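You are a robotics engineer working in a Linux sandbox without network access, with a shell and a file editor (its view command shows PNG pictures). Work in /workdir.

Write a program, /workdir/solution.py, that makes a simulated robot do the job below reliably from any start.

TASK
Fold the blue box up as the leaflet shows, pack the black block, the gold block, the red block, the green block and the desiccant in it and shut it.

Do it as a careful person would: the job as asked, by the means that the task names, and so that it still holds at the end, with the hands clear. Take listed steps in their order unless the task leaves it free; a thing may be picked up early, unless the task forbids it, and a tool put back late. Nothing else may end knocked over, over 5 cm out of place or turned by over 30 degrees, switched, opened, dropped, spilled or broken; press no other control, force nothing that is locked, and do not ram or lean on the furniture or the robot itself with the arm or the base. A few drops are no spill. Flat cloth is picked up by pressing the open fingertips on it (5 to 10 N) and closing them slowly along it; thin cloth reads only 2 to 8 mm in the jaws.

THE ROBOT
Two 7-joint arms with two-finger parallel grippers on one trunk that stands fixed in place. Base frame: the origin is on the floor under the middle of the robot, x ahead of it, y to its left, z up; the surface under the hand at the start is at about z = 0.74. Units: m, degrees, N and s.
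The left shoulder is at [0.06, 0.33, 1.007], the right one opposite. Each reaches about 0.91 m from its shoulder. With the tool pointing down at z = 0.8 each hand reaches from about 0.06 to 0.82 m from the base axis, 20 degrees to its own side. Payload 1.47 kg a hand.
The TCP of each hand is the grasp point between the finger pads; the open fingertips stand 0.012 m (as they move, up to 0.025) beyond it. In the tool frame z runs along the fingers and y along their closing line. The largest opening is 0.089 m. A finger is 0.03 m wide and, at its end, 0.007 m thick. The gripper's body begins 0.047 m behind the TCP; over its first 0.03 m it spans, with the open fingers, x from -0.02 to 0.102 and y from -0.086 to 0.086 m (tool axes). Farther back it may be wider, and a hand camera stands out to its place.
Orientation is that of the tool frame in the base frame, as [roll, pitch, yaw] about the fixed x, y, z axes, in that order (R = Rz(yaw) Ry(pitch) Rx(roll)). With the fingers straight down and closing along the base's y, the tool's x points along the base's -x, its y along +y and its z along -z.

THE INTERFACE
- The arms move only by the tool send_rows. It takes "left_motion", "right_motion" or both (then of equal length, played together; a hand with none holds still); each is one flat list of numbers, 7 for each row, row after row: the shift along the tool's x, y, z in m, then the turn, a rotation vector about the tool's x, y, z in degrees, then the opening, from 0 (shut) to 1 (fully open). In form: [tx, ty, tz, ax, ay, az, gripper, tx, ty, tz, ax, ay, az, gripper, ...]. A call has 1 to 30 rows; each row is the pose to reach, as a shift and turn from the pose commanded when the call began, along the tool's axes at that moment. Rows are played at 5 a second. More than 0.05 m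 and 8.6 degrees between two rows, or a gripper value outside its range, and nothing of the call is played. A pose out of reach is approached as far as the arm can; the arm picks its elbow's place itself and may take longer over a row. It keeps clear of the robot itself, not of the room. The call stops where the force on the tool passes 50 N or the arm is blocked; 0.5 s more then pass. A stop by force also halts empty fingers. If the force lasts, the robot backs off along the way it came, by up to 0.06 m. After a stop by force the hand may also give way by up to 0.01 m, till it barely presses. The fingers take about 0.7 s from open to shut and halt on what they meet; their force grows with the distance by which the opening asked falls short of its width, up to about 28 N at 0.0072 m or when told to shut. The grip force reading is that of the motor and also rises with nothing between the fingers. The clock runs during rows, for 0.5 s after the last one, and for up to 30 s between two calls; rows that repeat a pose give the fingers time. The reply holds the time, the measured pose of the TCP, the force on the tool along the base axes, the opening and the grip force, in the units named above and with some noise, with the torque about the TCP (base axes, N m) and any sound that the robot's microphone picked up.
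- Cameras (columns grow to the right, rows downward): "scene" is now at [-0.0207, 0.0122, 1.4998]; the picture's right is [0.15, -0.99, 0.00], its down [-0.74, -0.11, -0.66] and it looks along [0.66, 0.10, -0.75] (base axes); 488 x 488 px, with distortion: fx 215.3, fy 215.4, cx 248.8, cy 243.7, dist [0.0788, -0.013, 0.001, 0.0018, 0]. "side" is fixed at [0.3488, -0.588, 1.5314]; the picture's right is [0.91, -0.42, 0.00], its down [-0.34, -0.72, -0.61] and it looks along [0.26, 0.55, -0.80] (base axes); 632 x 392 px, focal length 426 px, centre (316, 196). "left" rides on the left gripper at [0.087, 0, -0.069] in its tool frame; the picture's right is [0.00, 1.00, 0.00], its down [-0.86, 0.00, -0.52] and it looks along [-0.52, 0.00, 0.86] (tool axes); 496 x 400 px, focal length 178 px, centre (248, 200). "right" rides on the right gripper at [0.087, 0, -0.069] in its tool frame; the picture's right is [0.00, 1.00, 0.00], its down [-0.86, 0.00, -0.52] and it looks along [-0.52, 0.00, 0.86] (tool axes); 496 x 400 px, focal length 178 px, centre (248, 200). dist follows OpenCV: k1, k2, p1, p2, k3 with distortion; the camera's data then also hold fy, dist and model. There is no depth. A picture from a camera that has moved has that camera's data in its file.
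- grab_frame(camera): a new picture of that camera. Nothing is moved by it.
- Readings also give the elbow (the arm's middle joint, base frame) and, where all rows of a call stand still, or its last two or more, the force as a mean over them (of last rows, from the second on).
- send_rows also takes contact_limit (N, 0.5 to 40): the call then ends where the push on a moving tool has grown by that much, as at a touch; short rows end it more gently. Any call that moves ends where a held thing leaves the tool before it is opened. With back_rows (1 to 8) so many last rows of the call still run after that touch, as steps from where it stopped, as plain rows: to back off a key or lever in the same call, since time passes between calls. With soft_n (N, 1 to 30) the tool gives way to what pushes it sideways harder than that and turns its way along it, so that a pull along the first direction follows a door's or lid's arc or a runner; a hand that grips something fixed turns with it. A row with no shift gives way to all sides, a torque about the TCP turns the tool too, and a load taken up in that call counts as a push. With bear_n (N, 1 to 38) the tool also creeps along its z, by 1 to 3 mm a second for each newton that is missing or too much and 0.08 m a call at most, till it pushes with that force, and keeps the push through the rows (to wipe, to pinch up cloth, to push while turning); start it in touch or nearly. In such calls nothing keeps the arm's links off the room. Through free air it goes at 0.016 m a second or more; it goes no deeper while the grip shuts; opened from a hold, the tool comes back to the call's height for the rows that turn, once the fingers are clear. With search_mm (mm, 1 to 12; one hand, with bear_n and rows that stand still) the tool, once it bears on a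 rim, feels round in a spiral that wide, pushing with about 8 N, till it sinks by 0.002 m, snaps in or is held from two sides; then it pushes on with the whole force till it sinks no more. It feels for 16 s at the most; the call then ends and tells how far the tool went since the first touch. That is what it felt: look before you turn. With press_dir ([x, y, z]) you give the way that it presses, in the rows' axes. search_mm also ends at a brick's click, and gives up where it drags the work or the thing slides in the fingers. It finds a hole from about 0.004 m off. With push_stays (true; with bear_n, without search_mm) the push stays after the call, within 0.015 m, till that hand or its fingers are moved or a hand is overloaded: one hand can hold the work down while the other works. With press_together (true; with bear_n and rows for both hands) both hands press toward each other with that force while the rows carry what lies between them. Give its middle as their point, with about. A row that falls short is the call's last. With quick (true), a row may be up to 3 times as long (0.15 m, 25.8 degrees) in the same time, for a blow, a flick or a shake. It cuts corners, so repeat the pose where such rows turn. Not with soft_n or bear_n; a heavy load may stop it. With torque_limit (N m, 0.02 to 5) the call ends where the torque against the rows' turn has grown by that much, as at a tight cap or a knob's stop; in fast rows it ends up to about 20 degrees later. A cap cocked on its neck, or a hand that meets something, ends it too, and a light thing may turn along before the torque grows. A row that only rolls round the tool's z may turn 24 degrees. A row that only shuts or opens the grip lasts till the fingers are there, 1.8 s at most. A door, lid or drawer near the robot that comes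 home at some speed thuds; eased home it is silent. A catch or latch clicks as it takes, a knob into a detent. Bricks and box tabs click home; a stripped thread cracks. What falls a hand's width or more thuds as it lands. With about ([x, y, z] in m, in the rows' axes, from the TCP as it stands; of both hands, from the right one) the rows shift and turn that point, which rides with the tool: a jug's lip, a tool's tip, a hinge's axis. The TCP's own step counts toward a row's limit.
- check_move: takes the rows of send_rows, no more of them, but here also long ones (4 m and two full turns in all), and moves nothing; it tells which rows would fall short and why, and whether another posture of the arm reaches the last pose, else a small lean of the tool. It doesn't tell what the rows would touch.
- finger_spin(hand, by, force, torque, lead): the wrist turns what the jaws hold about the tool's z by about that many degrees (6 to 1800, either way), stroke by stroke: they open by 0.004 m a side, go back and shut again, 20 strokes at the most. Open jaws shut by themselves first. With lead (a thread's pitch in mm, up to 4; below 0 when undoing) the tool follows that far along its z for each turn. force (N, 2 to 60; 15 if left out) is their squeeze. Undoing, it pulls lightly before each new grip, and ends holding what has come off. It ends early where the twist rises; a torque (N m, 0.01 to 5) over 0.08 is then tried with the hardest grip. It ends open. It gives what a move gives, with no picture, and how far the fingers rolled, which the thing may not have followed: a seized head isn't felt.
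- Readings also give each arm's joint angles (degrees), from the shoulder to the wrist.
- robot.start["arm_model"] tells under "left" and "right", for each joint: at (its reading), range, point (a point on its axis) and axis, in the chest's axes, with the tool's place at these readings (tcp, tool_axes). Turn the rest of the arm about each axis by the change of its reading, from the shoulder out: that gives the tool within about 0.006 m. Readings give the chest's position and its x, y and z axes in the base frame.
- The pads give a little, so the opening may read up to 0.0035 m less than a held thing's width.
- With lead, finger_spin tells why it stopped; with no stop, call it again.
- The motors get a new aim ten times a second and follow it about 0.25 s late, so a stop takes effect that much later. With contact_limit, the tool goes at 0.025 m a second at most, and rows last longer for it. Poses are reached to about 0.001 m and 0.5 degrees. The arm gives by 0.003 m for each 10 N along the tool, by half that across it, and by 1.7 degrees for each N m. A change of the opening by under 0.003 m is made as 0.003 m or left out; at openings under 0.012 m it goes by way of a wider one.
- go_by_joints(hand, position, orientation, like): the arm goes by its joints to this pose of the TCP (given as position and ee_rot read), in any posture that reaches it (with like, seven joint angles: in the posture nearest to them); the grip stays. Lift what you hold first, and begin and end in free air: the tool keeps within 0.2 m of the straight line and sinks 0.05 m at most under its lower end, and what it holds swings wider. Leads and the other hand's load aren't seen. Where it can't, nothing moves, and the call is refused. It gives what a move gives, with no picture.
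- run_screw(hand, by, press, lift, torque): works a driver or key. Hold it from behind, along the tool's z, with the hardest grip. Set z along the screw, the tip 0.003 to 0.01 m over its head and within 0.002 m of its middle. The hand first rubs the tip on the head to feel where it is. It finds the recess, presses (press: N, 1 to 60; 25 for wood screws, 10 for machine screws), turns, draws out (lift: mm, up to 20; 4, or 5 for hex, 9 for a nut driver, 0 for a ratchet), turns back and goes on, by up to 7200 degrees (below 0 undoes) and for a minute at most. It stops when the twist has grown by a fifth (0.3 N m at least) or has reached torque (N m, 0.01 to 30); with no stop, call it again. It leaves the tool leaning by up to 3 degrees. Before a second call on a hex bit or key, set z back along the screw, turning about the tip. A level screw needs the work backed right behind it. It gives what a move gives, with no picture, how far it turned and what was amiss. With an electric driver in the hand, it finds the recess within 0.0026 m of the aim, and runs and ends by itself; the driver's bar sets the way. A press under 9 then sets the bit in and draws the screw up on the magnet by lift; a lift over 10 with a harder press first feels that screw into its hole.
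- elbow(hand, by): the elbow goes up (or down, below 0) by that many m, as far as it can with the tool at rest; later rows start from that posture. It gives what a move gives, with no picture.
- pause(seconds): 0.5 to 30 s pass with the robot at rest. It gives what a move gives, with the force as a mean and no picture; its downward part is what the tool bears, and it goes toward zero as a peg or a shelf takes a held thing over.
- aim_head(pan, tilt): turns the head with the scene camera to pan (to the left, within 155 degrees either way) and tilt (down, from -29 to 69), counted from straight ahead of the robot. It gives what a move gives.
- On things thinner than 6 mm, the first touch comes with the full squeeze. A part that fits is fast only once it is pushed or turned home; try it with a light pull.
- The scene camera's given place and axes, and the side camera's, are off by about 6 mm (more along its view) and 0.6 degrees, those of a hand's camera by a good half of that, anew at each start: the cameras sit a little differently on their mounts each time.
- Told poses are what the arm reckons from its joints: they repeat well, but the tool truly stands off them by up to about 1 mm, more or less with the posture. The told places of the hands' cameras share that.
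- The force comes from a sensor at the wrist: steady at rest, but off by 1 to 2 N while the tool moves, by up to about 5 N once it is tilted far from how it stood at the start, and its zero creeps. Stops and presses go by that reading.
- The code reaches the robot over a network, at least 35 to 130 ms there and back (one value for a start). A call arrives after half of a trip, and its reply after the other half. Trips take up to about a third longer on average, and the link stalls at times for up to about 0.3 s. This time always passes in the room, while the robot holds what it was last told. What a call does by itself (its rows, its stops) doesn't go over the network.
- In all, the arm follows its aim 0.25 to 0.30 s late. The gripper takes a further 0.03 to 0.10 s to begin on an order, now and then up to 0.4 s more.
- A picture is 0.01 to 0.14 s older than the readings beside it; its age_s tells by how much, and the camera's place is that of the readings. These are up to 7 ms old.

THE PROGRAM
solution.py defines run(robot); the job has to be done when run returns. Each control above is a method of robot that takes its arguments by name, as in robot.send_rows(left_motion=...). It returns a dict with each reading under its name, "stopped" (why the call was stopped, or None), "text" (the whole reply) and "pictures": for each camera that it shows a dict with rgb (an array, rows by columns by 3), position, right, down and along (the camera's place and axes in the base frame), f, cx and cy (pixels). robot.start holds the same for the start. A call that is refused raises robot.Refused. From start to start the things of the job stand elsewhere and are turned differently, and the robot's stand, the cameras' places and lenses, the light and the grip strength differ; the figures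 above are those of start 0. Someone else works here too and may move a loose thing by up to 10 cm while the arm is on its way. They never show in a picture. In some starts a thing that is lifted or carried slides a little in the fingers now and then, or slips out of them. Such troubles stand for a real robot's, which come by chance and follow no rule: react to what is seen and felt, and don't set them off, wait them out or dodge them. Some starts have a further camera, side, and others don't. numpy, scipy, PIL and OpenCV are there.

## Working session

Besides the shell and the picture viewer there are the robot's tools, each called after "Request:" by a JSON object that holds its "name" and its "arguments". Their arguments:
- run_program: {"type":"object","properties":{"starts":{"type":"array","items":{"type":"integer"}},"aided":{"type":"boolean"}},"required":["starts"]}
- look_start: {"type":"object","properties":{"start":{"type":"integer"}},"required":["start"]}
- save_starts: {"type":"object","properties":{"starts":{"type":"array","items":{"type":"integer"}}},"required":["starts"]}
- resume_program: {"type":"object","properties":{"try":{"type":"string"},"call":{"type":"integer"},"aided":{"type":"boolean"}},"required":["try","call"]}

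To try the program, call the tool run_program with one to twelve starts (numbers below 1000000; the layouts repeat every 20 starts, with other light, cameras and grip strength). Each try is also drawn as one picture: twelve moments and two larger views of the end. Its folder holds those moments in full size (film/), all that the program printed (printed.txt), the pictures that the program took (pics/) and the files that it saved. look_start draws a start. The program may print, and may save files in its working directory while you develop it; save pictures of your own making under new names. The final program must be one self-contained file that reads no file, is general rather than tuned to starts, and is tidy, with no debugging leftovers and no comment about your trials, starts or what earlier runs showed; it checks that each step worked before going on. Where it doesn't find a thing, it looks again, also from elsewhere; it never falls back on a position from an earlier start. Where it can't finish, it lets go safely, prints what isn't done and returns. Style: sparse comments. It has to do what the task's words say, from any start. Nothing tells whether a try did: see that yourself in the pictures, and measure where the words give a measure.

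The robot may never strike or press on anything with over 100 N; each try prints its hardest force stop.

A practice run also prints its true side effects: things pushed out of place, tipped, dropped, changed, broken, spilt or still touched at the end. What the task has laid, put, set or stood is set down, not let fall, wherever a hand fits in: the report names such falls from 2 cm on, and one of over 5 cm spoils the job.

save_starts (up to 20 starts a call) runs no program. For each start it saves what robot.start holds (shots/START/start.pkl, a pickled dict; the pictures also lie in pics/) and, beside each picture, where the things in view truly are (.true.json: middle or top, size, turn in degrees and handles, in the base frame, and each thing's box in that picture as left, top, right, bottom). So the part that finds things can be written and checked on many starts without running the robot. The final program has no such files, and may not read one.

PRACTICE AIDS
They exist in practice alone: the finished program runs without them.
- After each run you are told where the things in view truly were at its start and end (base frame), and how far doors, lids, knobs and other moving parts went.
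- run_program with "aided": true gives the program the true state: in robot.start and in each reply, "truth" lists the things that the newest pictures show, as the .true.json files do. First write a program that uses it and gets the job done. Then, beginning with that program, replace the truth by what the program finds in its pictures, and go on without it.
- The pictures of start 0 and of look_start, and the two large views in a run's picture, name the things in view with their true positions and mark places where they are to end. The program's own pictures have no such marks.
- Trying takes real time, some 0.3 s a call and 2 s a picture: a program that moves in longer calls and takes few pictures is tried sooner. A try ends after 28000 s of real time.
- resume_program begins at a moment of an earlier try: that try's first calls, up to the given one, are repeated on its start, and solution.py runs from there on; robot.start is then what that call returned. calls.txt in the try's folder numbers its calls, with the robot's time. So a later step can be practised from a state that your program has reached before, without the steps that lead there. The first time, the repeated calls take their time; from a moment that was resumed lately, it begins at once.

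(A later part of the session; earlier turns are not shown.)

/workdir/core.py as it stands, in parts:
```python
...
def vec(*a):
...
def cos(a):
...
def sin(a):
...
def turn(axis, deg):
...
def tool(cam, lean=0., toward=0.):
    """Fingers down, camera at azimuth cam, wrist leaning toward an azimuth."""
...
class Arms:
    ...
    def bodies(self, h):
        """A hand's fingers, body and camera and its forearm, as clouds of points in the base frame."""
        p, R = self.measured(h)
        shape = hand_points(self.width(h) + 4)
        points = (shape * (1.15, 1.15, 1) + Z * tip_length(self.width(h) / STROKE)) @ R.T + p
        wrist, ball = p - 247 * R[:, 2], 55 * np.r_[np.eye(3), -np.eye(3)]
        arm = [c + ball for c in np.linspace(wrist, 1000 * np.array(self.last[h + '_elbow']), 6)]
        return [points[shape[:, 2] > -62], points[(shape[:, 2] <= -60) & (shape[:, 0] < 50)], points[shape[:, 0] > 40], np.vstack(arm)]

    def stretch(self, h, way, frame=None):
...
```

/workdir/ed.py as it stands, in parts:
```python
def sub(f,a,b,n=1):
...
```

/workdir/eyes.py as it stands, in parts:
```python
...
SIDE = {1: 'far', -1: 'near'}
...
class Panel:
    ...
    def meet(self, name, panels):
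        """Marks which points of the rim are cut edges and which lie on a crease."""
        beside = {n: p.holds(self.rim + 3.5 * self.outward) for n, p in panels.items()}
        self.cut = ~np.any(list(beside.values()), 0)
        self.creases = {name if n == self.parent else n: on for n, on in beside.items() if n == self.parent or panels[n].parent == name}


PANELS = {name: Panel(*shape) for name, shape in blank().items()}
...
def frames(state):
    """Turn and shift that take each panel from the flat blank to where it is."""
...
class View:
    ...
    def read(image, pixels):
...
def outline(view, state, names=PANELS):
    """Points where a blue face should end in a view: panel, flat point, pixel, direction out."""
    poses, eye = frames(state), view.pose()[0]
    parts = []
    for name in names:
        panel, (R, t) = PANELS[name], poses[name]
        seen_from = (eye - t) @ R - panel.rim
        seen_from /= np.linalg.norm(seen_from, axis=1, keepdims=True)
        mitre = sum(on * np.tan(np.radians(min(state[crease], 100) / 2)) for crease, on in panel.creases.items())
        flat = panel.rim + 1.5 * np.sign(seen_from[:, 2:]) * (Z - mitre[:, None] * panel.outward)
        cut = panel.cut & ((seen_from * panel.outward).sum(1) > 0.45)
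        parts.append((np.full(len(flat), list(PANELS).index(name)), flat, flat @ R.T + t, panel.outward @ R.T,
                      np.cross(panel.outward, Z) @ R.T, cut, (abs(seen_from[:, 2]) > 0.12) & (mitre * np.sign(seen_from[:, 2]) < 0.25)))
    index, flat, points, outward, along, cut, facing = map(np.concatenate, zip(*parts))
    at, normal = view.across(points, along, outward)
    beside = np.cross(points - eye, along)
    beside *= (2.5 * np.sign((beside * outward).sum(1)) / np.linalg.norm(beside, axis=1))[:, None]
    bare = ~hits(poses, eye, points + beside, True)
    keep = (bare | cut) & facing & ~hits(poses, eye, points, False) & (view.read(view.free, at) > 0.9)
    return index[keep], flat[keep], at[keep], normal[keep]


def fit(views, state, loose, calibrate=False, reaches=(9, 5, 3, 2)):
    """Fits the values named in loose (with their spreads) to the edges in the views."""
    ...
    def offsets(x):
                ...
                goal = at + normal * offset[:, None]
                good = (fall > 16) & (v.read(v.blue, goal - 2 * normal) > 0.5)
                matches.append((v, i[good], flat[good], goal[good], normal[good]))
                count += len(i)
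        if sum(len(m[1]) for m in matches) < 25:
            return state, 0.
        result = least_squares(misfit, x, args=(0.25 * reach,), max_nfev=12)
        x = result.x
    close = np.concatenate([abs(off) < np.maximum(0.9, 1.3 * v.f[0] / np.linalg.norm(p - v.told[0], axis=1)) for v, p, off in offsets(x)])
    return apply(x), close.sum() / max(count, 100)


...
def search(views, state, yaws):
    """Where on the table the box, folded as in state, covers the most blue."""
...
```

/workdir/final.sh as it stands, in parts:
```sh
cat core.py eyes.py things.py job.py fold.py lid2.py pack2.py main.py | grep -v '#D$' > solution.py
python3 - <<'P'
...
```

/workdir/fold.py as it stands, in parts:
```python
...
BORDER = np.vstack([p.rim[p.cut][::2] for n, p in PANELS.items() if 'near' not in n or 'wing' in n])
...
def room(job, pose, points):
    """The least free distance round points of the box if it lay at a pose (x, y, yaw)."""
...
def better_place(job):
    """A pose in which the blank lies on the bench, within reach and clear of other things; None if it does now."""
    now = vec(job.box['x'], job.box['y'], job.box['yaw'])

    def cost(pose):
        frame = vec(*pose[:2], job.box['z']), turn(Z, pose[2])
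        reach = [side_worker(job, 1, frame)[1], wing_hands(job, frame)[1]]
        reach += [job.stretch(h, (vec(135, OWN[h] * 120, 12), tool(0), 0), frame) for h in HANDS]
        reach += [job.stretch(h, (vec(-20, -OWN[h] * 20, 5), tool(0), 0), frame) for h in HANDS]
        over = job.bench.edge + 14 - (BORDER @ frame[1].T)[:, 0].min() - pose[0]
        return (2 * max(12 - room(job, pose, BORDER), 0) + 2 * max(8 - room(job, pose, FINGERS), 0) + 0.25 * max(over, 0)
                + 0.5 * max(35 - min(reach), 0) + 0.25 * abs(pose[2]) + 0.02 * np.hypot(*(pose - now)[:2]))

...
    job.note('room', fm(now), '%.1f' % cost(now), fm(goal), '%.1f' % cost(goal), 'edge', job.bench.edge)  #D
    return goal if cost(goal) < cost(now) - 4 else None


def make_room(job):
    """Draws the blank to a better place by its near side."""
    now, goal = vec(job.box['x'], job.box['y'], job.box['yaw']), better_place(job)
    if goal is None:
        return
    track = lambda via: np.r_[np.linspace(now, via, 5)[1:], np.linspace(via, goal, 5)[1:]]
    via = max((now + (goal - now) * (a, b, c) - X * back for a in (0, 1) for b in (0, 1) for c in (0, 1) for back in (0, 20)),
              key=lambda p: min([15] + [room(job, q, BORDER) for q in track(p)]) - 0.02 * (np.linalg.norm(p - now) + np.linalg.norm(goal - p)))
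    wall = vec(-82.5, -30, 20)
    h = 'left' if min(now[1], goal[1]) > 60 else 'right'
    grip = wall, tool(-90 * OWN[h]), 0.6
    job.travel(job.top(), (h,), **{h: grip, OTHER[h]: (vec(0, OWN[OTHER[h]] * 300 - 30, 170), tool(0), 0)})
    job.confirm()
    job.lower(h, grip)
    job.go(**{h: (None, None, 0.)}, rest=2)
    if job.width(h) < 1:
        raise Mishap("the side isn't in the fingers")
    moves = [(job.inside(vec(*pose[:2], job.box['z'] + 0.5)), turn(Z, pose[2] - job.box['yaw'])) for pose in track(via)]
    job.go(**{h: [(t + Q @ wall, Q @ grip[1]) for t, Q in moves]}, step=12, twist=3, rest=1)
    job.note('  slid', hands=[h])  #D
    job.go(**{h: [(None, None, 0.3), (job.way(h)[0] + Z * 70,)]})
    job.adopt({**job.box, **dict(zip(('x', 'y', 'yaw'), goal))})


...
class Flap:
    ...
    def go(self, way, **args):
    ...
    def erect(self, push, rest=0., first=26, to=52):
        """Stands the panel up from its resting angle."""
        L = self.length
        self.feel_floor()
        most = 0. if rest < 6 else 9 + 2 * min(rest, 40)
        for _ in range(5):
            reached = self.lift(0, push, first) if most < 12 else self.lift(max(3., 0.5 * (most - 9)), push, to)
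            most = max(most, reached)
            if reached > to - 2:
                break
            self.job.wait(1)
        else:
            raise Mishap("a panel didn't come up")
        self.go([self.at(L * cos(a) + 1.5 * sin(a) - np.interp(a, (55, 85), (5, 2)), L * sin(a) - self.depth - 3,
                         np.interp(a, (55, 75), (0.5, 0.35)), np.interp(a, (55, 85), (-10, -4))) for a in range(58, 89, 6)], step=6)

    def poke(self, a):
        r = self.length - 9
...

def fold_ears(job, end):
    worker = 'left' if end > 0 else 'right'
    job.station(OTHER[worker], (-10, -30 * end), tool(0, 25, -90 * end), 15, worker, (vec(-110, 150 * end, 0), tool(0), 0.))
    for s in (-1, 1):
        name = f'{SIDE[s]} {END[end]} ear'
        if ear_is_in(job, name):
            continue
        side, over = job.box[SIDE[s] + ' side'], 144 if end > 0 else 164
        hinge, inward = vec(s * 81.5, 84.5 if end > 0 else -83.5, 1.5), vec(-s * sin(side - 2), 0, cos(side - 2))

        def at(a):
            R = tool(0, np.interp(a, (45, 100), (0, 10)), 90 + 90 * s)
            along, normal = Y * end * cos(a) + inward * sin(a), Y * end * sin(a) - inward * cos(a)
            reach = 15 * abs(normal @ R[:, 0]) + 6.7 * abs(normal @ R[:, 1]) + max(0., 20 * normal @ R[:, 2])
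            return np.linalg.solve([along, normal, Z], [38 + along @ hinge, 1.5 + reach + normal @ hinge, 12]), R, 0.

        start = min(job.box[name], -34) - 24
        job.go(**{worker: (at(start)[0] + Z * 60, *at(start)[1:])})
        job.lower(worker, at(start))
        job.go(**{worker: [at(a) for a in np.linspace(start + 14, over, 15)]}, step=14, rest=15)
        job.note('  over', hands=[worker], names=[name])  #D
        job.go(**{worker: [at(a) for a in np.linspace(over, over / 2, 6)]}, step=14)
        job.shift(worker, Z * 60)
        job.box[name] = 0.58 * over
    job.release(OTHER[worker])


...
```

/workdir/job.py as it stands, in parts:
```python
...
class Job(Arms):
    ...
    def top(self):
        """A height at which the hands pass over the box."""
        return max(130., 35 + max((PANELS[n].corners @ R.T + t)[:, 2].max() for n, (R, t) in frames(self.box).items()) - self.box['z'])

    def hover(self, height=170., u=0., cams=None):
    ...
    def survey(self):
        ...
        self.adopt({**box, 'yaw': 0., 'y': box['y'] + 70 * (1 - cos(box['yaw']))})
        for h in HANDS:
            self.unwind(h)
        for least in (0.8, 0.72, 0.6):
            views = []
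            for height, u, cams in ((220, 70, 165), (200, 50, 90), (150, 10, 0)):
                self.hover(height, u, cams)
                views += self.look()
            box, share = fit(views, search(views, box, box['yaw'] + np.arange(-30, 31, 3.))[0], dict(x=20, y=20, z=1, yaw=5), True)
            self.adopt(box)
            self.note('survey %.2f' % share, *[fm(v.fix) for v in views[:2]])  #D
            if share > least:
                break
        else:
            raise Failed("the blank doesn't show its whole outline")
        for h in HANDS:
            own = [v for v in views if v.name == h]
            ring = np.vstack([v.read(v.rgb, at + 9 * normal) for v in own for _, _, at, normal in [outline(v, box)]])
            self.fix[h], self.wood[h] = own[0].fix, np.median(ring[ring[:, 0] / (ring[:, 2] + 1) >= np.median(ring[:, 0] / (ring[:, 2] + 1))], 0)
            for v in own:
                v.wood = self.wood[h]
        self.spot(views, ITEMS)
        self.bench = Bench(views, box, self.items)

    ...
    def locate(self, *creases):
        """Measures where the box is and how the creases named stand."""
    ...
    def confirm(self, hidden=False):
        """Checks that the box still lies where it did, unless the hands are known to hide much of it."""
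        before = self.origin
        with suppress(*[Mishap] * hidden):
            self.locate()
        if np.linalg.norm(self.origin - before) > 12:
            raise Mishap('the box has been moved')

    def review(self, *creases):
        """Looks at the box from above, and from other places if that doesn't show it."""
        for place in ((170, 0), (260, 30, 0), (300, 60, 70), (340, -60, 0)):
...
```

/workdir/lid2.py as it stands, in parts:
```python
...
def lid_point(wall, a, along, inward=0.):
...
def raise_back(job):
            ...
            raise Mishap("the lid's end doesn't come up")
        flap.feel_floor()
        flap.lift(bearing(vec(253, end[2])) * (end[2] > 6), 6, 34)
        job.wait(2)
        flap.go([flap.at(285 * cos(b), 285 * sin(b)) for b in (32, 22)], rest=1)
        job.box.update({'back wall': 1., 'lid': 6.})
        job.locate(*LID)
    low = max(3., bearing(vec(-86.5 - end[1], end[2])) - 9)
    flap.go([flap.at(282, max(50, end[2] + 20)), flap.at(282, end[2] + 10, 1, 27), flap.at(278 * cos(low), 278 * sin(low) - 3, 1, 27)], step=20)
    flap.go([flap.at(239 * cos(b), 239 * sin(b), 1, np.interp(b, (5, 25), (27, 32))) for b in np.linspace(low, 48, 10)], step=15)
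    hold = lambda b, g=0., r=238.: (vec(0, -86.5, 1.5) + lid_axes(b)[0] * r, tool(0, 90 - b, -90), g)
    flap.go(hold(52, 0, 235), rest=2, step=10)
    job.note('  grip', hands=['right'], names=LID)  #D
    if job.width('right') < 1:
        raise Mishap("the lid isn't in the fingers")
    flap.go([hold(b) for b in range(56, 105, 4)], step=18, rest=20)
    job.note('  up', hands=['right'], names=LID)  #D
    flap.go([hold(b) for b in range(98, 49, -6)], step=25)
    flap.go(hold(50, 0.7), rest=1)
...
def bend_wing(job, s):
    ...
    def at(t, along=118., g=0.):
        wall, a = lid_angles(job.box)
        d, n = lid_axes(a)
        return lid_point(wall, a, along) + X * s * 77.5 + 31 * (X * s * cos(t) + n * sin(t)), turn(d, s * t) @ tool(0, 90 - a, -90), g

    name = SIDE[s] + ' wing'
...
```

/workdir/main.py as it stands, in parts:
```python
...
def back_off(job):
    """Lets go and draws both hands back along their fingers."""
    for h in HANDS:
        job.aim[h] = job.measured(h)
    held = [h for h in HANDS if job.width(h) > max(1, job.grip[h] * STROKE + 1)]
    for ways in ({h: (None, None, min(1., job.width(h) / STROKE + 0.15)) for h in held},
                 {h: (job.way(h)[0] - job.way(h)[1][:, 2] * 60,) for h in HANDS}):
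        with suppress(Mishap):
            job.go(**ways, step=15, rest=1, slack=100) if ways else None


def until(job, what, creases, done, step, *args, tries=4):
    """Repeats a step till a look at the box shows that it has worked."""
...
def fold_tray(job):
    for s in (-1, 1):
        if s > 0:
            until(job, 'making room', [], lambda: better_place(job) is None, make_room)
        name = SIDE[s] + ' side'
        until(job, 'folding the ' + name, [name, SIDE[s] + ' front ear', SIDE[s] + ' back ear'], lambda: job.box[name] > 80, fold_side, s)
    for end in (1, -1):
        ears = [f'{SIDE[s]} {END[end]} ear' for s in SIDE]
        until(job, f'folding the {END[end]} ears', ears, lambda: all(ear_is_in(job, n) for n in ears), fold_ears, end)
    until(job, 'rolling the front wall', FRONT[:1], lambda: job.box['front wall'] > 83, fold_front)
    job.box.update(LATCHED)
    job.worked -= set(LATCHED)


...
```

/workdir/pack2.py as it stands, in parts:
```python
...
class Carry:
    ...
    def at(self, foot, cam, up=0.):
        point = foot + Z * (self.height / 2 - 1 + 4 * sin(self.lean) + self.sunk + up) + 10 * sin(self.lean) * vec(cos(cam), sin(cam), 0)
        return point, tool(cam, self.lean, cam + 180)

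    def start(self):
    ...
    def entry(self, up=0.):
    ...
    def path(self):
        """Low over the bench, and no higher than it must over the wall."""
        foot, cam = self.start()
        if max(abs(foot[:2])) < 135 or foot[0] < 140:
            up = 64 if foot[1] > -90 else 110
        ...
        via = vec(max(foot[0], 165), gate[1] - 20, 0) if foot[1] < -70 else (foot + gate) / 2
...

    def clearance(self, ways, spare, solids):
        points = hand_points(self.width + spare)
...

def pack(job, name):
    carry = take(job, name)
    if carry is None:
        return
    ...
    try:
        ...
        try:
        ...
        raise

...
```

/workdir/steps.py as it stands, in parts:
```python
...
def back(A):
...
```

```bash
cd /workdir && python3 - <<'E'
from ed import sub
sub('core.py','''        return [points[shape[:, 2] > -62], points[(shape[:, 2] <= -60) & (shape[:, 0] < 50)], points[shape[:, 0] > 40], np.vstack(arm)]
''','''        x, _, z = shape.T
        return [points[z > -62], points[(z <= -60) & (x < 50)], points[x > 40], np.vstack(arm)]
''')
sub('eyes.py','''        self.creases = {name if n == self.parent else n: on for n, on in beside.items() if n == self.parent or panels[n].parent == name}
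''','''        self.creases = {name if n == self.parent else n: on for n, on in beside.items()
                        if n == self.parent or panels[n].parent == name}
''')
sub('eyes.py','''        parts.append((np.full(len(flat), list(PANELS).index(name)), flat, flat @ R.T + t, panel.outward @ R.T,
                      np.cross(panel.outward, Z) @ R.T, cut, (abs(seen_from[:, 2]) > 0.12) & (mitre * np.sign(seen_from[:, 2]) < 0.25)))
''','''        facing = (abs(seen_from[:, 2]) > 0.12) & (mitre * np.sign(seen_from[:, 2]) < 0.25)
        parts.append((np.full(len(flat), list(PANELS).index(name)), flat, flat @ R.T + t, panel.outward @ R.T,
                      np.cross(panel.outward, Z) @ R.T, cut, facing))
''')
sub('eyes.py','''    close = np.concatenate([abs(off) < np.maximum(0.9, 1.3 * v.f[0] / np.linalg.norm(p - v.told[0], axis=1)) for v, p, off in offsets(x)])
''','''    close = np.concatenate([abs(off) < np.maximum(0.9, 1.3 * v.f[0] / np.linalg.norm(p - v.told[0], axis=1))
                            for v, p, off in offsets(x)])
''')
sub('job.py','''        return max(130., 35 + max((PANELS[n].corners @ R.T + t)[:, 2].max() for n, (R, t) in frames(self.box).items()) - self.box['z'])
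''','''        highest = max((PANELS[n].corners @ R.T + t)[:, 2].max() for n, (R, t) in frames(self.box).items())
        return max(130., 35 + highest - self.box['z'])
''')
sub('job.py','''            box, share = fit(views, search(views, box, box['yaw'] + np.arange(-30, 31, 3.))[0], dict(x=20, y=20, z=1, yaw=5), True)
''','''            box = search(views, box, box['yaw'] + np.arange(-30, 31, 3.))[0]
            box, share = fit(views, box, dict(x=20, y=20, z=1, yaw=5), calibrate=True)
''')
sub('job.py','''            self.fix[h], self.wood[h] = own[0].fix, np.median(ring[ring[:, 0] / (ring[:, 2] + 1) >= np.median(ring[:, 0] / (ring[:, 2] + 1))], 0)
''','''            warmth = ring[:, 0] / (ring[:, 2] + 1)
            self.fix[h], self.wood[h] = own[0].fix, np.median(ring[warmth >= np.median(warmth)], 0)
''')
sub('job.py','''        with suppress(*[Mishap] * hidden):
            self.locate()
''','''        try:
            self.locate()
        except Mishap:
            if not hidden:
                raise
''')
sub('fold.py','''    goal = min((vec(job.bench.edge + x, now[1] + y, yaw) for x in range(100, 211, 10) for y in range(-120, 121, 10) for yaw in (-5, 0, 5)), key=cost)
''','''    goal = min((vec(job.bench.edge + x, now[1] + y, yaw)
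                for x in range(100, 211, 10) for y in range(-120, 121, 10) for yaw in (-5, 0, 5)), key=cost)
''')
sub('fold.py','''    track = lambda via: np.r_[np.linspace(now, via, 5)[1:], np.linspace(via, goal, 5)[1:]]
    via = max((now + (goal - now) * (a, b, c) - X * back for a in (0, 1) for b in (0, 1) for c in (0, 1) for back in (0, 20)),
              key=lambda p: min([15] + [room(job, q, BORDER) for q in track(p)]) - 0.02 * (np.linalg.norm(p - now) + np.linalg.norm(goal - p)))
''','''
    def track(via):
        return np.r_[np.linspace(now, via, 5)[1:], np.linspace(via, goal, 5)[1:]]

    def merit(via):
        length = np.linalg.norm(via - now) + np.linalg.norm(goal - via)
        return min([15] + [room(job, pose, BORDER) for pose in track(via)]) - 0.02 * length

    via = max((now + (goal - now) * first - X * back for first in np.ndindex(2, 2, 2) for back in (0, 20)), key=merit)
''')
sub('fold.py','''                         np.interp(a, (55, 75), (0.5, 0.35)), np.interp(a, (55, 85), (-10, -4))) for a in range(58, 89, 6)], step=6)
''','''                         np.interp(a, (55, 75), (0.5, 0.35)), np.interp(a, (55, 85), (-10, -4)))
                 for a in range(58, 89, 6)], step=6)
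''')
sub('lid2.py','''    flap.go([flap.at(282, max(50, end[2] + 20)), flap.at(282, end[2] + 10, 1, 27), flap.at(278 * cos(low), 278 * sin(low) - 3, 1, 27)], step=20)
''','''    flap.go([flap.at(282, max(50, end[2] + 20)), flap.at(282, end[2] + 10, 1, 27),
             flap.at(278 * cos(low), 278 * sin(low) - 3, 1, 27)], step=20)
''')
sub('lid2.py','''        return lid_point(wall, a, along) + X * s * 77.5 + 31 * (X * s * cos(t) + n * sin(t)), turn(d, s * t) @ tool(0, 90 - a, -90), g
''','''        crease = lid_point(wall, a, along) + X * s * 77.5
        return crease + 31 * (X * s * cos(t) + n * sin(t)), turn(d, s * t) @ tool(0, 90 - a, -90), g
''')
sub('pack2.py','''        point = foot + Z * (self.height / 2 - 1 + 4 * sin(self.lean) + self.sunk + up) + 10 * sin(self.lean) * vec(cos(cam), sin(cam), 0)
        return point, tool(cam, self.lean, cam + 180)
''','''        point = foot + Z * (self.height / 2 - 1 + self.sunk + up) + sin(self.lean) * vec(10 * cos(cam), 10 * sin(cam), 4)
        return point, tool(cam, self.lean, cam + 180)
''')
sub('pack2.py','''        return [self.at(foot, cam, 44), self.at(via, cam / 2, 44), self.at(gate, 0, 44), self.at(gate - X * 25, 0, 64), self.entry(61)]
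''','''        return [self.at(foot, cam, 44), self.at(via, cam / 2, 44), self.at(gate, 0, 44),
                self.at(gate - X * 25, 0, 64), self.entry(61)]
''')
sub('main.py','''        until(job, 'folding the ' + name, [name, SIDE[s] + ' front ear', SIDE[s] + ' back ear'], lambda: job.box[name] > 80, fold_side, s)
''','''        creases = [name, SIDE[s] + ' front ear', SIDE[s] + ' back ear']
        until(job, 'folding the ' + name, creases, lambda: job.box[name] > 80, fold_side, s)
''')
sub('main.py','''        with suppress(Mishap):
            job.go(**ways, step=15, rest=1, slack=100) if ways else None
''','''        if ways:
            with suppress(Mishap):
                job.go(**ways, step=15, rest=1, slack=100)
''')
sub('pack2.py','''def pack(job, name):
''','''def pack(job, name):
    """Carries a thing to its slot; if that goes wrong with it still in the fingers, puts it back."""
''')
sub('fold.py','''def fold_ears(job, end):
''','''def fold_ears(job, end):
    """Sweeps the two ears at one end of the tray inward, past square."""
''')
E
bash final.sh; python3 -c "exec(open('solution.py').read())"; mkdir -p old/063 && cp core.py eyes.py things.py job.py dev.py fold.py lid2.py pack2.py main.py faults.py solution.py old/063/
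```

```text
once: ['run'] []
unused globals ['run']
job attrs missing set()
1585 lines; longest [123, 124, 124, 124, 126, 128, 129, 129]
```

Request:
{"name": "run_program", "arguments": {"starts": [735215,48126,902344,6177,318829,57012,640580,83399,274462,991505,12861,455733]}}

```text
start 735215: the program ran to its end; ended at 847 s after 546 calls; force stops 0; side effects: none; picture: runs/063_start735215/film.png
truly, at the start (base frame, m): blue box middle [0.582, 0.046, 0.741], turned 172.0 degrees; black block middle [0.802, 0.33, 0.758], turned -122.0 degrees; blue box inside top [0.581, 0.044, 0.743], turned 172.0 degrees; gold block middle [0.803, 0.139, 0.758], turned -97.0 degrees; red block middle [0.771, 0.008, 0.758], turned -98.0 degrees; green block middle [0.77, -0.065, 0.758], turned -113.0 degrees; desiccant middle [0.722, -0.139, 0.754], turned -119.0 degrees; blue box right front ear middle [0.492, 0.172, 0.741], turned to -0.0 degrees (shut 90.0, open 0.0); blue box inner wall middle [0.604, 0.211, 0.741], turned to 0.0 degrees (shut 90.0, open 0.0); blue box wall top middle [0.601, 0.184, 0.741], turned to -0.0 degrees (shut 90.0, open 0.0); blue box front wall middle [0.597, 0.156, 0.741], turned to -0.0 degrees (shut 90.0, open 0.0); blue box right side middle [0.476, 0.061, 0.741], turned to 0.0 degrees (shut 90.0, open 0.0); blue box right lid wing middle [0.457, -0.159, 0.741], turned to 0.0 degrees (shut 90.0, open 0.0); blue box right back ear middle [0.462, -0.049, 0.741], turned to 0.0 degrees (shut 90.0, open 0.0); blue box lid middle [0.552, -0.169, 0.741], turned to 0.0 degrees (shut 90.0, open 0.0); blue box back wall middle [0.567, -0.064, 0.741], turned to -0.0 degrees (shut 90.0, open 0.0)
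truly, at the end (base frame, m): blue box middle [0.524, 0.014, 0.741], turned -179.0 degrees; black block middle [0.565, 0.045, 0.761], turned -89.0 degrees; blue box inside top [0.524, 0.012, 0.743], turned -179.0 degrees; gold block middle [0.565, -0.024, 0.761], turned -88.0 degrees; red block middle [0.519, 0.045, 0.761], turned -89.0 degrees; green block middle [0.517, -0.024, 0.761], turned -89.0 degrees; desiccant middle [0.475, 0.01, 0.757], turned -119.0 degrees; blue box wall top middle [0.522, 0.097, 0.791], turned to 89.6 degrees (shut 90.0, open 0.0); blue box front wall middle [0.522, 0.101, 0.766], turned to 89.4 degrees (shut 90.0, open 0.0); blue box lid flap middle [0.522, 0.09, 0.768], turned to 90.1 degrees (shut 90.0, open 0.0); blue box inner wall middle [0.522, 0.094, 0.766], turned to 89.6 degrees (shut 90.0, open 0.0); blue box left front ear middle [0.574, 0.098, 0.766], turned to 89.6 degrees (shut 90.0, open 0.0); blue box lid middle [0.524, 0.009, 0.789], turned to 90.3 degrees (shut 90.0, open 0.0); blue box back wall middle [0.525, -0.072, 0.766], turned to 90.6 degrees (shut 90.0, open 0.0); blue box right back ear middle [0.471, -0.068, 0.766], turned to 94.2 degrees (shut 90.0, open 0.0); blue box left back ear middle [0.579, -0.067, 0.766], turned to 93.0 degrees (shut 90.0, open 0.0)
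truly, parts that move: blue box right front ear turns from 90 (shut) to 0 (open) degrees: -0 at the start, -26.5 to 140.1 on the way, 89.6 at the end; blue box inner wall turns from 90 (shut) to 0 (open) degrees: 0 at the start, -9.5 to 108.5 on the way, 89.6 at the end; blue box wall top turns from 90 (shut) to 0 (open) degrees: -0 at the start, -0 to 96.5 on the way, 89.6 at the end; blue box front wall turns from 90 (shut) to 0 (open) degrees: -0 at the start, -0.1 to 90.6 on the way, 89.4 at the end; blue box right side turns from 90 (shut) to 0 (open) degrees: 0 at the start, 0 to 145.8 on the way, 89.2 at the end; blue box right lid wing turns from 90 (shut) to 0 (open) degrees: 0 at the start, -0.1 to 95.3 on the way, 87.7 at the end; blue box right back ear turns from 90 (shut) to 0 (open) degrees: 0 at the start, -26.5 to 164.9 on the way, 94.2 at the end; blue box lid turns from 90 (shut) to 0 (open) degrees: 0 at the start, -0.2 to 90.3 on the way, 90.3 at the end
The box is folded, packed and shut.

start 48126: the program ran to its end; ended at 850 s after 555 calls; force stops 0; side effects: none; picture: runs/063_start48126/film.png
truly, at the start (base frame, m): blue box middle [0.506, -0.086, 0.741], turned 176.0 degrees; black block middle [0.696, 0.237, 0.758], turned 26.0 degrees; blue box inside top [0.506, -0.088, 0.743], turned 176.0 degrees; gold block middle [0.676, 0.106, 0.758], turned -85.0 degrees; red block middle [0.69, -0.049, 0.758], turned -86.0 degrees; green block middle [0.673, -0.13, 0.758], turned 65.0 degrees; desiccant middle [0.663, -0.277, 0.754], turned 104.0 degrees; blue box lid middle [0.492, -0.303, 0.741], turned to 0.0 degrees (shut 90.0, open 0.0); blue box left lid wing middle [0.587, -0.313, 0.741], turned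 to 0.0 degrees (shut 90.0, open 0.0); blue box lid flap middle [0.485, -0.404, 0.741], turned to 0.0 degrees (shut 90.0, open 0.0); blue box back wall middle [0.499, -0.197, 0.741], turned to -0.0 degrees (shut 90.0, open 0.0); blue box right lid wing middle [0.396, -0.3, 0.741], turned to 0.0 degrees (shut 90.0, open 0.0); blue box left back ear middle [0.605, -0.204, 0.741], turned to 0.0 degrees (shut 90.0, open 0.0); green air plug middle [0.577, -0.446, 0.747], turned 90.0 degrees; blue box right back ear middle [0.393, -0.19, 0.741], turned to 0.0 degrees (shut 90.0, open 0.0); green air line middle [0.456, -0.47, 0.743]
truly, at the end (base frame, m): blue box middle [0.485, -0.054, 0.741], turned 178.0 degrees; black block middle [0.526, -0.026, 0.761], turned -2.0 degrees; blue box inside top [0.485, -0.055, 0.743], turned 178.0 degrees; gold block middle [0.527, -0.094, 0.761], turned -92.0 degrees; red block middle [0.481, -0.023, 0.761], turned -92.0 degrees; green block middle [0.483, -0.093, 0.761], turned 178.0 degrees; desiccant middle [0.436, -0.056, 0.757], turned 104.0 degrees; blue box wall top middle [0.488, 0.03, 0.791], turned to 89.8 degrees (shut 90.0, open 0.0); blue box lid flap middle [0.488, 0.023, 0.769], turned to 90.3 degrees (shut 90.0, open 0.0); blue box front wall middle [0.488, 0.033, 0.766], turned to 89.4 degrees (shut 90.0, open 0.0); blue box inner wall middle [0.488, 0.026, 0.766], turned to 89.4 degrees (shut 90.0, open 0.0); blue box left front ear middle [0.54, 0.028, 0.766], turned to 89.6 degrees (shut 90.0, open 0.0); blue box right front ear middle [0.435, 0.031, 0.766], turned to 89.6 degrees (shut 90.0, open 0.0); blue box lid middle [0.485, -0.058, 0.79], turned to 90.0 degrees (shut 90.0, open 0.0); blue box back wall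 middle [0.482, -0.14, 0.766], turned to 90.5 degrees (shut 90.0, open 0.0); blue box left back ear middle [0.537, -0.138, 0.766], turned to 91.6 degrees (shut 90.0, open 0.0)
truly, parts that move: blue box lid turns from 90 (shut) to 0 (open) degrees: 0 at the start, -0.2 to 90 on the way, 90 at the end; blue box left lid wing turns from 90 (shut) to 0 (open) degrees: 0 at the start, -0.2 to 93 on the way, 87.8 at the end; blue box lid flap turns from 90 (shut) to 0 (open) degrees: 0 at the start, -5 to 153.2 on the way, 90.3 at the end; blue box back wall turns from 90 (shut) to 0 (open) degrees: -0 at the start, -0 to 90.6 on the way, 90.5 at the end; blue box right lid wing turns from 90 (shut) to 0 (open) degrees: 0 at the start, 0 to 97.6 on the way, 87.7 at the end; blue box left back ear turns from 90 (shut) to 0 (open) degrees: 0 at the start, -62.3 to 164.8 on the way, 91.6 at the end; blue box right back ear turns from 90 (shut) to 0 (open) degrees: 0 at the start, -25.9 to 160.9 on the way, 91.8 at the end; blue box left front ear turns from 90 (shut) to 0 (open) degrees: -0 at the start, -62.4 to 140.2 on the way, 89.6 at the end
The box is folded, packed and shut.

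start 902344: the program ran to its end; ended at 876 s after 557 calls; force stops 0; side effects: none; picture: runs/063_start902344/film.png
truly, at the start (base frame, m): blue box middle [0.564, -0.011, 0.741], turned 167.0 degrees; black block middle [0.782, 0.258, 0.758], turned -31.0 degrees; blue box inside top [0.563, -0.012, 0.743], turned 167.0 degrees; gold block middle [0.787, 0.107, 0.758], turned -18.0 degrees; red block middle [0.795, 0.027, 0.758], turned -75.0 degrees; green block middle [0.787, -0.062, 0.758], turned -100.0 degrees; desiccant middle [0.786, -0.203, 0.754], turned 1.0 degrees; blue box right front ear middle [0.486, 0.123, 0.741], turned to -0.0 degrees (shut 90.0, open 0.0); blue box right lid wing middle [0.42, -0.203, 0.741], turned to 0.0 degrees (shut 90.0, open 0.0); blue box right back ear middle [0.435, -0.094, 0.741], turned to 0.0 degrees (shut 90.0, open 0.0); blue box lid middle [0.514, -0.222, 0.741], turned to 0.0 degrees (shut 90.0, open 0.0); blue box right side middle [0.46, 0.014, 0.741], turned to 0.0 degrees (shut 90.0, open 0.0); blue box back wall middle [0.538, -0.119, 0.741], turned to -0.0 degrees (shut 90.0, open 0.0); blue box wall top middle [0.595, 0.125, 0.741], turned to -0.0 degrees (shut 90.0, open 0.0); blue box inner wall middle [0.602, 0.152, 0.741], turned to 0.0 degrees (shut 90.0, open 0.0); blue box front wall middle [0.589, 0.098, 0.741], turned to -0.0 degrees (shut 90.0, open 0.0)
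truly, at the end (base frame, m): blue box middle [0.525, -0.049, 0.741], turned -178.0 degrees; black block middle [0.564, -0.016, 0.761], turned 2.0 degrees; blue box inside top [0.525, -0.05, 0.743], turned -178.0 degrees; gold block middle [0.57, -0.085, 0.761], turned 2.0 degrees; red block middle [0.519, -0.017, 0.761], turned -88.0 degrees; green block middle [0.521, -0.086, 0.761], turned -88.0 degrees; desiccant middle [0.476, -0.053, 0.757], turned 1.0 degrees; blue box wall top middle [0.522, 0.035, 0.79], turned to 92.1 degrees (shut 90.0, open 0.0); blue box front wall middle [0.522, 0.038, 0.766], turned to 89.4 degrees (shut 90.0, open 0.0); blue box lid flap middle [0.522, 0.028, 0.767], turned to 89.8 degrees (shut 90.0, open 0.0); blue box inner wall middle [0.522, 0.031, 0.766], turned to 87.0 degrees (shut 90.0, open 0.0); blue box right front ear middle [0.469, 0.033, 0.766], turned to 89.6 degrees (shut 90.0, open 0.0); blue box left front ear middle [0.574, 0.037, 0.766], turned to 89.6 degrees (shut 90.0, open 0.0); blue box lid middle [0.525, -0.053, 0.789], turned to 90.5 degrees (shut 90.0, open 0.0); blue box back wall middle [0.528, -0.135, 0.766], turned to 90.6 degrees (shut 90.0, open 0.0); blue box left back ear middle [0.582, -0.128, 0.766], turned to 93.0 degrees (shut 90.0, open 0.0)
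truly, parts that move: blue box right front ear turns from 90 (shut) to 0 (open) degrees: -0 at the start, -36.2 to 143.4 on the way, 89.6 at the end; blue box right lid wing turns from 90 (shut) to 0 (open) degrees: 0 at the start, 0 to 93.8 on the way, 87.8 at the end; blue box right back ear turns from 90 (shut) to 0 (open) degrees: 0 at the start, -36.2 to 163.7 on the way, 93.5 at the end; blue box lid turns from 90 (shut) to 0 (open) degrees: 0 at the start, -0.3 to 90.5 on the way, 90.5 at the end; blue box right side turns from 90 (shut) to 0 (open) degrees: 0 at the start, 0 to 148.8 on the way, 89.6 at the end; blue box back wall turns from 90 (shut) to 0 (open) degrees: -0 at the start, -0 to 90.6 on the way, 90.6 at the end; blue box wall top turns from 90 (shut) to 0 (open) degrees: -0 at the start, -0 to 97 on the way, 92.1 at the end; blue box inner wall turns from 90 (shut) to 0 (open) degrees: 0 at the start, -9.7 to 108.1 on the way, 87 at the end
The box is folded, packed and shut.

start 6177: the program ran to its end; ended at 862 s after 553 calls; force stops 0; side effects: none; picture: runs/063_start6177/film.png
truly, at the start (base frame, m): blue box middle [0.594, 0.075, 0.741], turned 164.0 degrees; black block middle [0.801, 0.211, 0.758], turned -161.0 degrees; blue box inside top [0.593, 0.073, 0.743], turned 164.0 degrees; gold block middle [0.792, 0.107, 0.758], turned -112.0 degrees; red block middle [0.793, 0.009, 0.758], turned 72.0 degrees; green block middle [0.789, -0.063, 0.758], turned -73.0 degrees; desiccant middle [0.779, -0.177, 0.754], turned 34.0 degrees; green air line middle [0.556, -0.52, 0.743]; blue box right front ear middle [0.523, 0.213, 0.741], turned to -0.0 degrees (shut 90.0, open 0.0); blue box right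 side middle [0.492, 0.105, 0.741], turned to 0.0 degrees (shut 90.0, open 0.0); blue air plug middle [0.676, -0.606, 0.747], turned 90.0 degrees; green air plug middle [0.676, -0.544, 0.747], turned 90.0 degrees; blue box front wall middle [0.625, 0.182, 0.741], turned to -0.0 degrees (shut 90.0, open 0.0); blue box right back ear middle [0.461, -0.002, 0.741], turned to 0.0 degrees (shut 90.0, open 0.0); blue box wall top middle [0.633, 0.208, 0.741], turned to -0.0 degrees (shut 90.0, open 0.0); green air plug middle [0.676, -0.496, 0.747], turned 90.0 degrees
truly, at the end (base frame, m): blue box middle [0.525, -0.053, 0.741], turned -178.0 degrees; black block middle [0.566, -0.021, 0.761], turned -178.0 degrees; blue box inside top [0.526, -0.055, 0.743], turned -178.0 degrees; gold block middle [0.567, -0.09, 0.761], turned -88.0 degrees; red block middle [0.519, -0.022, 0.761], turned 92.0 degrees; green block middle [0.524, -0.09, 0.761], turned -88.0 degrees; desiccant middle [0.478, -0.058, 0.757], turned 34.0 degrees; blue box wall top middle [0.522, 0.031, 0.79], turned to 93.4 degrees (shut 90.0, open 0.0); blue box front wall middle [0.522, 0.034, 0.766], turned to 89.4 degrees (shut 90.0, open 0.0); blue box inner wall middle [0.522, 0.027, 0.766], turned to 85.8 degrees (shut 90.0, open 0.0); blue box lid flap middle [0.522, 0.024, 0.765], turned to 88.9 degrees (shut 90.0, open 0.0); blue box right front ear middle [0.47, 0.028, 0.766], turned to 89.6 degrees (shut 90.0, open 0.0); blue box left front ear middle [0.574, 0.033, 0.766], turned to 89.6 degrees (shut 90.0, open 0.0); blue box lid middle [0.526, -0.057, 0.788], turned to 91.4 degrees (shut 90.0, open 0.0); blue box back wall middle [0.529, -0.139, 0.766], turned to 90.6 degrees (shut 90.0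, open 0.0); blue box right back ear middle [0.475, -0.137, 0.766], turned to 92.9 degrees (shut 90.0, open 0.0)
truly, parts that move: blue box right front ear turns from 90 (shut) to 0 (open) degrees: -0 at the start, -44.2 to 142.6 on the way, 89.6 at the end; blue box right side turns from 90 (shut) to 0 (open) degrees: 0 at the start, -0.1 to 150.7 on the way, 89.8 at the end; blue box front wall turns from 90 (shut) to 0 (open) degrees: -0 at the start, -0.1 to 90.6 on the way, 89.4 at the end; blue box right back ear turns from 90 (shut) to 0 (open) degrees: 0 at the start, -44.1 to 163.2 on the way, 92.9 at the end; blue box wall top turns from 90 (shut) to 0 (open) degrees: -0 at the start, -0 to 97.2 on the way, 93.4 at the end; blue box inner wall turns from 90 (shut) to 0 (open) degrees: 0 at the start, -9.2 to 109.5 on the way, 85.8 at the end; blue box lid flap turns from 90 (shut) to 0 (open) degrees: 0 at the start, -5.2 to 152.9 on the way, 88.9 at the end; blue box left lid wing turns from 90 (shut) to 0 (open) degrees: 0 at the start, -0.3 to 96.5 on the way, 87.8 at the end
The box is folded, packed and shut.

start 318829: the program ran to its end; ended at 853 s after 551 calls; force stops 0; side effects: none; picture: runs/063_start318829/film.png
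truly, at the start (base frame, m): blue box middle [0.576, 0.147, 0.741], turned 170.0 degrees; black block middle [0.795, 0.248, 0.758], turned -159.0 degrees; blue box inside top [0.576, 0.145, 0.743], turned 170.0 degrees; gold block middle [0.733, 0.114, 0.758], turned 26.0 degrees; red block middle [0.762, -0.263, 0.758], turned -7.0 degrees; green block middle [0.721, 0.015, 0.758], turned 81.0 degrees; desiccant middle [0.741, -0.127, 0.754], turned 80.0 degrees; blue box right side middle [0.472, 0.165, 0.741], turned to 0.0 degrees (shut 90.0, open 0.0); blue box right lid wing middle [0.443, -0.053, 0.741], turned to 0.0 degrees (shut 90.0, open 0.0); blue box lid flap middle [0.52, -0.167, 0.742], turned to -0.0 degrees (shut 90.0, open 0.0); blue box lid middle [0.538, -0.067, 0.741], turned to 0.0 degrees (shut 90.0, open 0.0); blue box right front ear middle [0.492, 0.276, 0.741], turned to -0.0 degrees (shut 90.0, open 0.0); blue box right back ear middle [0.453, 0.056, 0.741], turned to 0.0 degrees (shut 90.0, open 0.0); blue box front wall middle [0.596, 0.256, 0.741], turned to -0.0 degrees (shut 90.0, open 0.0); blue box back wall middle [0.557, 0.037, 0.741], turned to -0.0 degrees (shut 90.0, open 0.0); blue box left lid wing middle [0.632, -0.087, 0.741], turned to 0.0 degrees (shut 90.0, open 0.0)
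truly, at the end (base frame, m): blue box middle [0.504, 0.028, 0.741], turned -179.0 degrees; black block middle [0.544, 0.06, 0.761], turned -179.0 degrees; blue box inside top [0.504, 0.027, 0.743], turned -179.0 degrees; gold block middle [0.545, -0.009, 0.761], turned 1.0 degrees; red block middle [0.499, 0.059, 0.761], turned 1.0 degrees; green block middle [0.5, -0.01, 0.761], turned 91.0 degrees; desiccant middle [0.456, 0.025, 0.757], turned 80.0 degrees; blue box wall top middle [0.503, 0.112, 0.79], turned to 90.9 degrees (shut 90.0, open 0.0); blue box front wall middle [0.503, 0.115, 0.766], turned to 89.4 degrees (shut 90.0, open 0.0); blue box inner wall middle [0.503, 0.108, 0.766], turned to 88.3 degrees (shut 90.0, open 0.0); blue box lid flap middle [0.503, 0.105, 0.766], turned to 89.4 degrees (shut 90.0, open 0.0); blue box left front ear middle [0.556, 0.112, 0.766], turned to 89.6 degrees (shut 90.0, open 0.0); blue box right front ear middle [0.451, 0.111, 0.766], turned to 89.6 degrees (shut 90.0, open 0.0); blue box lid middle [0.504, 0.024, 0.788], turned to 90.9 degrees (shut 90.0, open 0.0); blue box back wall middle [0.505, -0.058, 0.766], turned to 90.5 degrees (shut 90.0, open 0.0); blue box left back ear middle [0.56, -0.053, 0.766], turned to 93.2 degrees (shut 90.0, open 0.0)
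truly, parts that move: blue box right side turns from 90 (shut) to 0 (open) degrees: 0 at the start, 0 to 146.5 on the way, 89.3 at the end; blue box right lid wing turns from 90 (shut) to 0 (open) degrees: 0 at the start, 0 to 96.7 on the way, 87.8 at the end; blue box lid flap turns from 90 (shut) to 0 (open) degrees: -0 at the start, -4.9 to 152 on the way, 89.4 at the end; blue box lid turns from 90 (shut) to 0 (open) degrees: 0 at the start, -0.3 to 90.9 on the way, 90.9 at the end; blue box right front ear turns from 90 (shut) to 0 (open) degrees: -0 at the start, -27.9 to 139.6 on the way, 89.6 at the end; blue box right back ear turns from 90 (shut) to 0 (open) degrees: 0 at the start, -27.9 to 160.8 on the way, 91.5 at the end; blue box front wall turns from 90 (shut) to 0 (open) degrees: -0 at the start, -0.1 to 90.6 on the way, 89.4 at the end; blue box back wall turns from 90 (shut) to 0 (open) degrees: -0 at the start, -0 to 90.6 on the way, 90.5 at the end
The box is folded, packed and shut.

start 57012: the program ran to its end; ended at 830 s after 559 calls; force stops 0; side effects: none; picture: runs/063_start57012/film.png
truly, at the start (base frame, m): blue box middle [0.525, 0.058, 0.741], turned 175.0 degrees; black block middle [0.732, 0.325, 0.758], turned 167.0 degrees; blue box inside top [0.525, 0.057, 0.743], turned 175.0 degrees; gold block middle [0.73, 0.235, 0.758], turned -101.0 degrees; red block middle [0.747, 0.068, 0.758], turned -102.0 degrees; green block middle [0.732, -0.122, 0.758], turned 12.0 degrees; desiccant middle [0.752, -0.052, 0.754], turned -65.0 degrees; blue box right lid wing middle [0.41, -0.153, 0.741], turned to 0.0 degrees (shut 90.0, open 0.0); blue box lid middle [0.506, -0.158, 0.741], turned to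 0.0 degrees (shut 90.0, open 0.0); blue box right back ear middle [0.409, -0.043, 0.741], turned to 0.0 degrees (shut 90.0, open 0.0); blue box back wall middle [0.515, -0.052, 0.741], turned to -0.0 degrees (shut 90.0, open 0.0); blue box lid flap middle [0.497, -0.259, 0.741], turned to 0.0 degrees (shut 90.0, open 0.0); blue box left lid wing middle [0.601, -0.17, 0.741], turned to 0.0 degrees (shut 90.0, open 0.0); blue box left back ear middle [0.621, -0.061, 0.741], turned to 0.0 degrees (shut 90.0, open 0.0); blue box right side middle [0.419, 0.068, 0.741], turned to 0.0 degrees (shut 90.0, open 0.0); green air line middle [0.506, -0.37, 0.743]
truly, at the end (base frame, m): blue box middle [0.488, 0.062, 0.741], turned -179.0 degrees; black block middle [0.53, 0.094, 0.761], turned -179.0 degrees; blue box inside top [0.488, 0.06, 0.743], turned -179.0 degrees; gold block middle [0.529, 0.024, 0.761], turned -89.0 degrees; red block middle [0.483, 0.092, 0.761], turned -89.0 degrees; green block middle [0.483, 0.024, 0.761], turned 1.0 degrees; desiccant middle [0.438, 0.058, 0.757], turned -105.0 degrees; blue box wall top middle [0.486, 0.145, 0.79], turned to 93.3 degrees (shut 90.0, open 0.0); blue box front wall middle [0.486, 0.148, 0.766], turned to 89.4 degrees (shut 90.0, open 0.0); blue box inner wall middle [0.487, 0.141, 0.766], turned to 85.8 degrees (shut 90.0, open 0.0); blue box lid flap middle [0.487, 0.138, 0.767], turned to 89.5 degrees (shut 90.0, open 0.0); blue box right front ear middle [0.434, 0.144, 0.766], turned to 89.6 degrees (shut 90.0, open 0.0); blue box left front ear middle [0.539, 0.146, 0.766], turned to 89.6 degrees (shut 90.0, open 0.0); blue box back wall middle [0.489, -0.025, 0.766], turned to 90.6 degrees (shut 90.0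, open 0.0); blue box lid middle [0.488, 0.057, 0.789], turned to 90.8 degrees (shut 90.0, open 0.0); blue box left back ear middle [0.543, -0.02, 0.766], turned to 92.2 degrees (shut 90.0, open 0.0)
truly, parts that move: blue box right lid wing turns from 90 (shut) to 0 (open) degrees: 0 at the start, 0 to 92.4 on the way, 87.8 at the end; blue box lid turns from 90 (shut) to 0 (open) degrees: 0 at the start, -0.3 to 90.8 on the way, 90.8 at the end; blue box right back ear turns from 90 (shut) to 0 (open) degrees: 0 at the start, -35.9 to 166.9 on the way, 95.3 at the end; blue box back wall turns from 90 (shut) to 0 (open) degrees: -0 at the start, -0.1 to 90.6 on the way, 90.6 at the end; blue box lid flap turns from 90 (shut) to 0 (open) degrees: 0 at the start, -5.9 to 151.8 on the way, 89.5 at the end; blue box left lid wing turns from 90 (shut) to 0 (open) degrees: 0 at the start, -0.3 to 97.9 on the way, 87.8 at the end; blue box left back ear turns from 90 (shut) to 0 (open) degrees: 0 at the start, -39.6 to 161.5 on the way, 92.2 at the end; blue box right side turns from 90 (shut) to 0 (open) degrees: 0 at the start, 0 to 148.7 on the way, 89.6 at the end
The box is folded, packed and shut.

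start 640580: the program ran to its end; ended at 879 s after 552 calls; force stops 0; side effects: none; picture: runs/063_start640580/film.png
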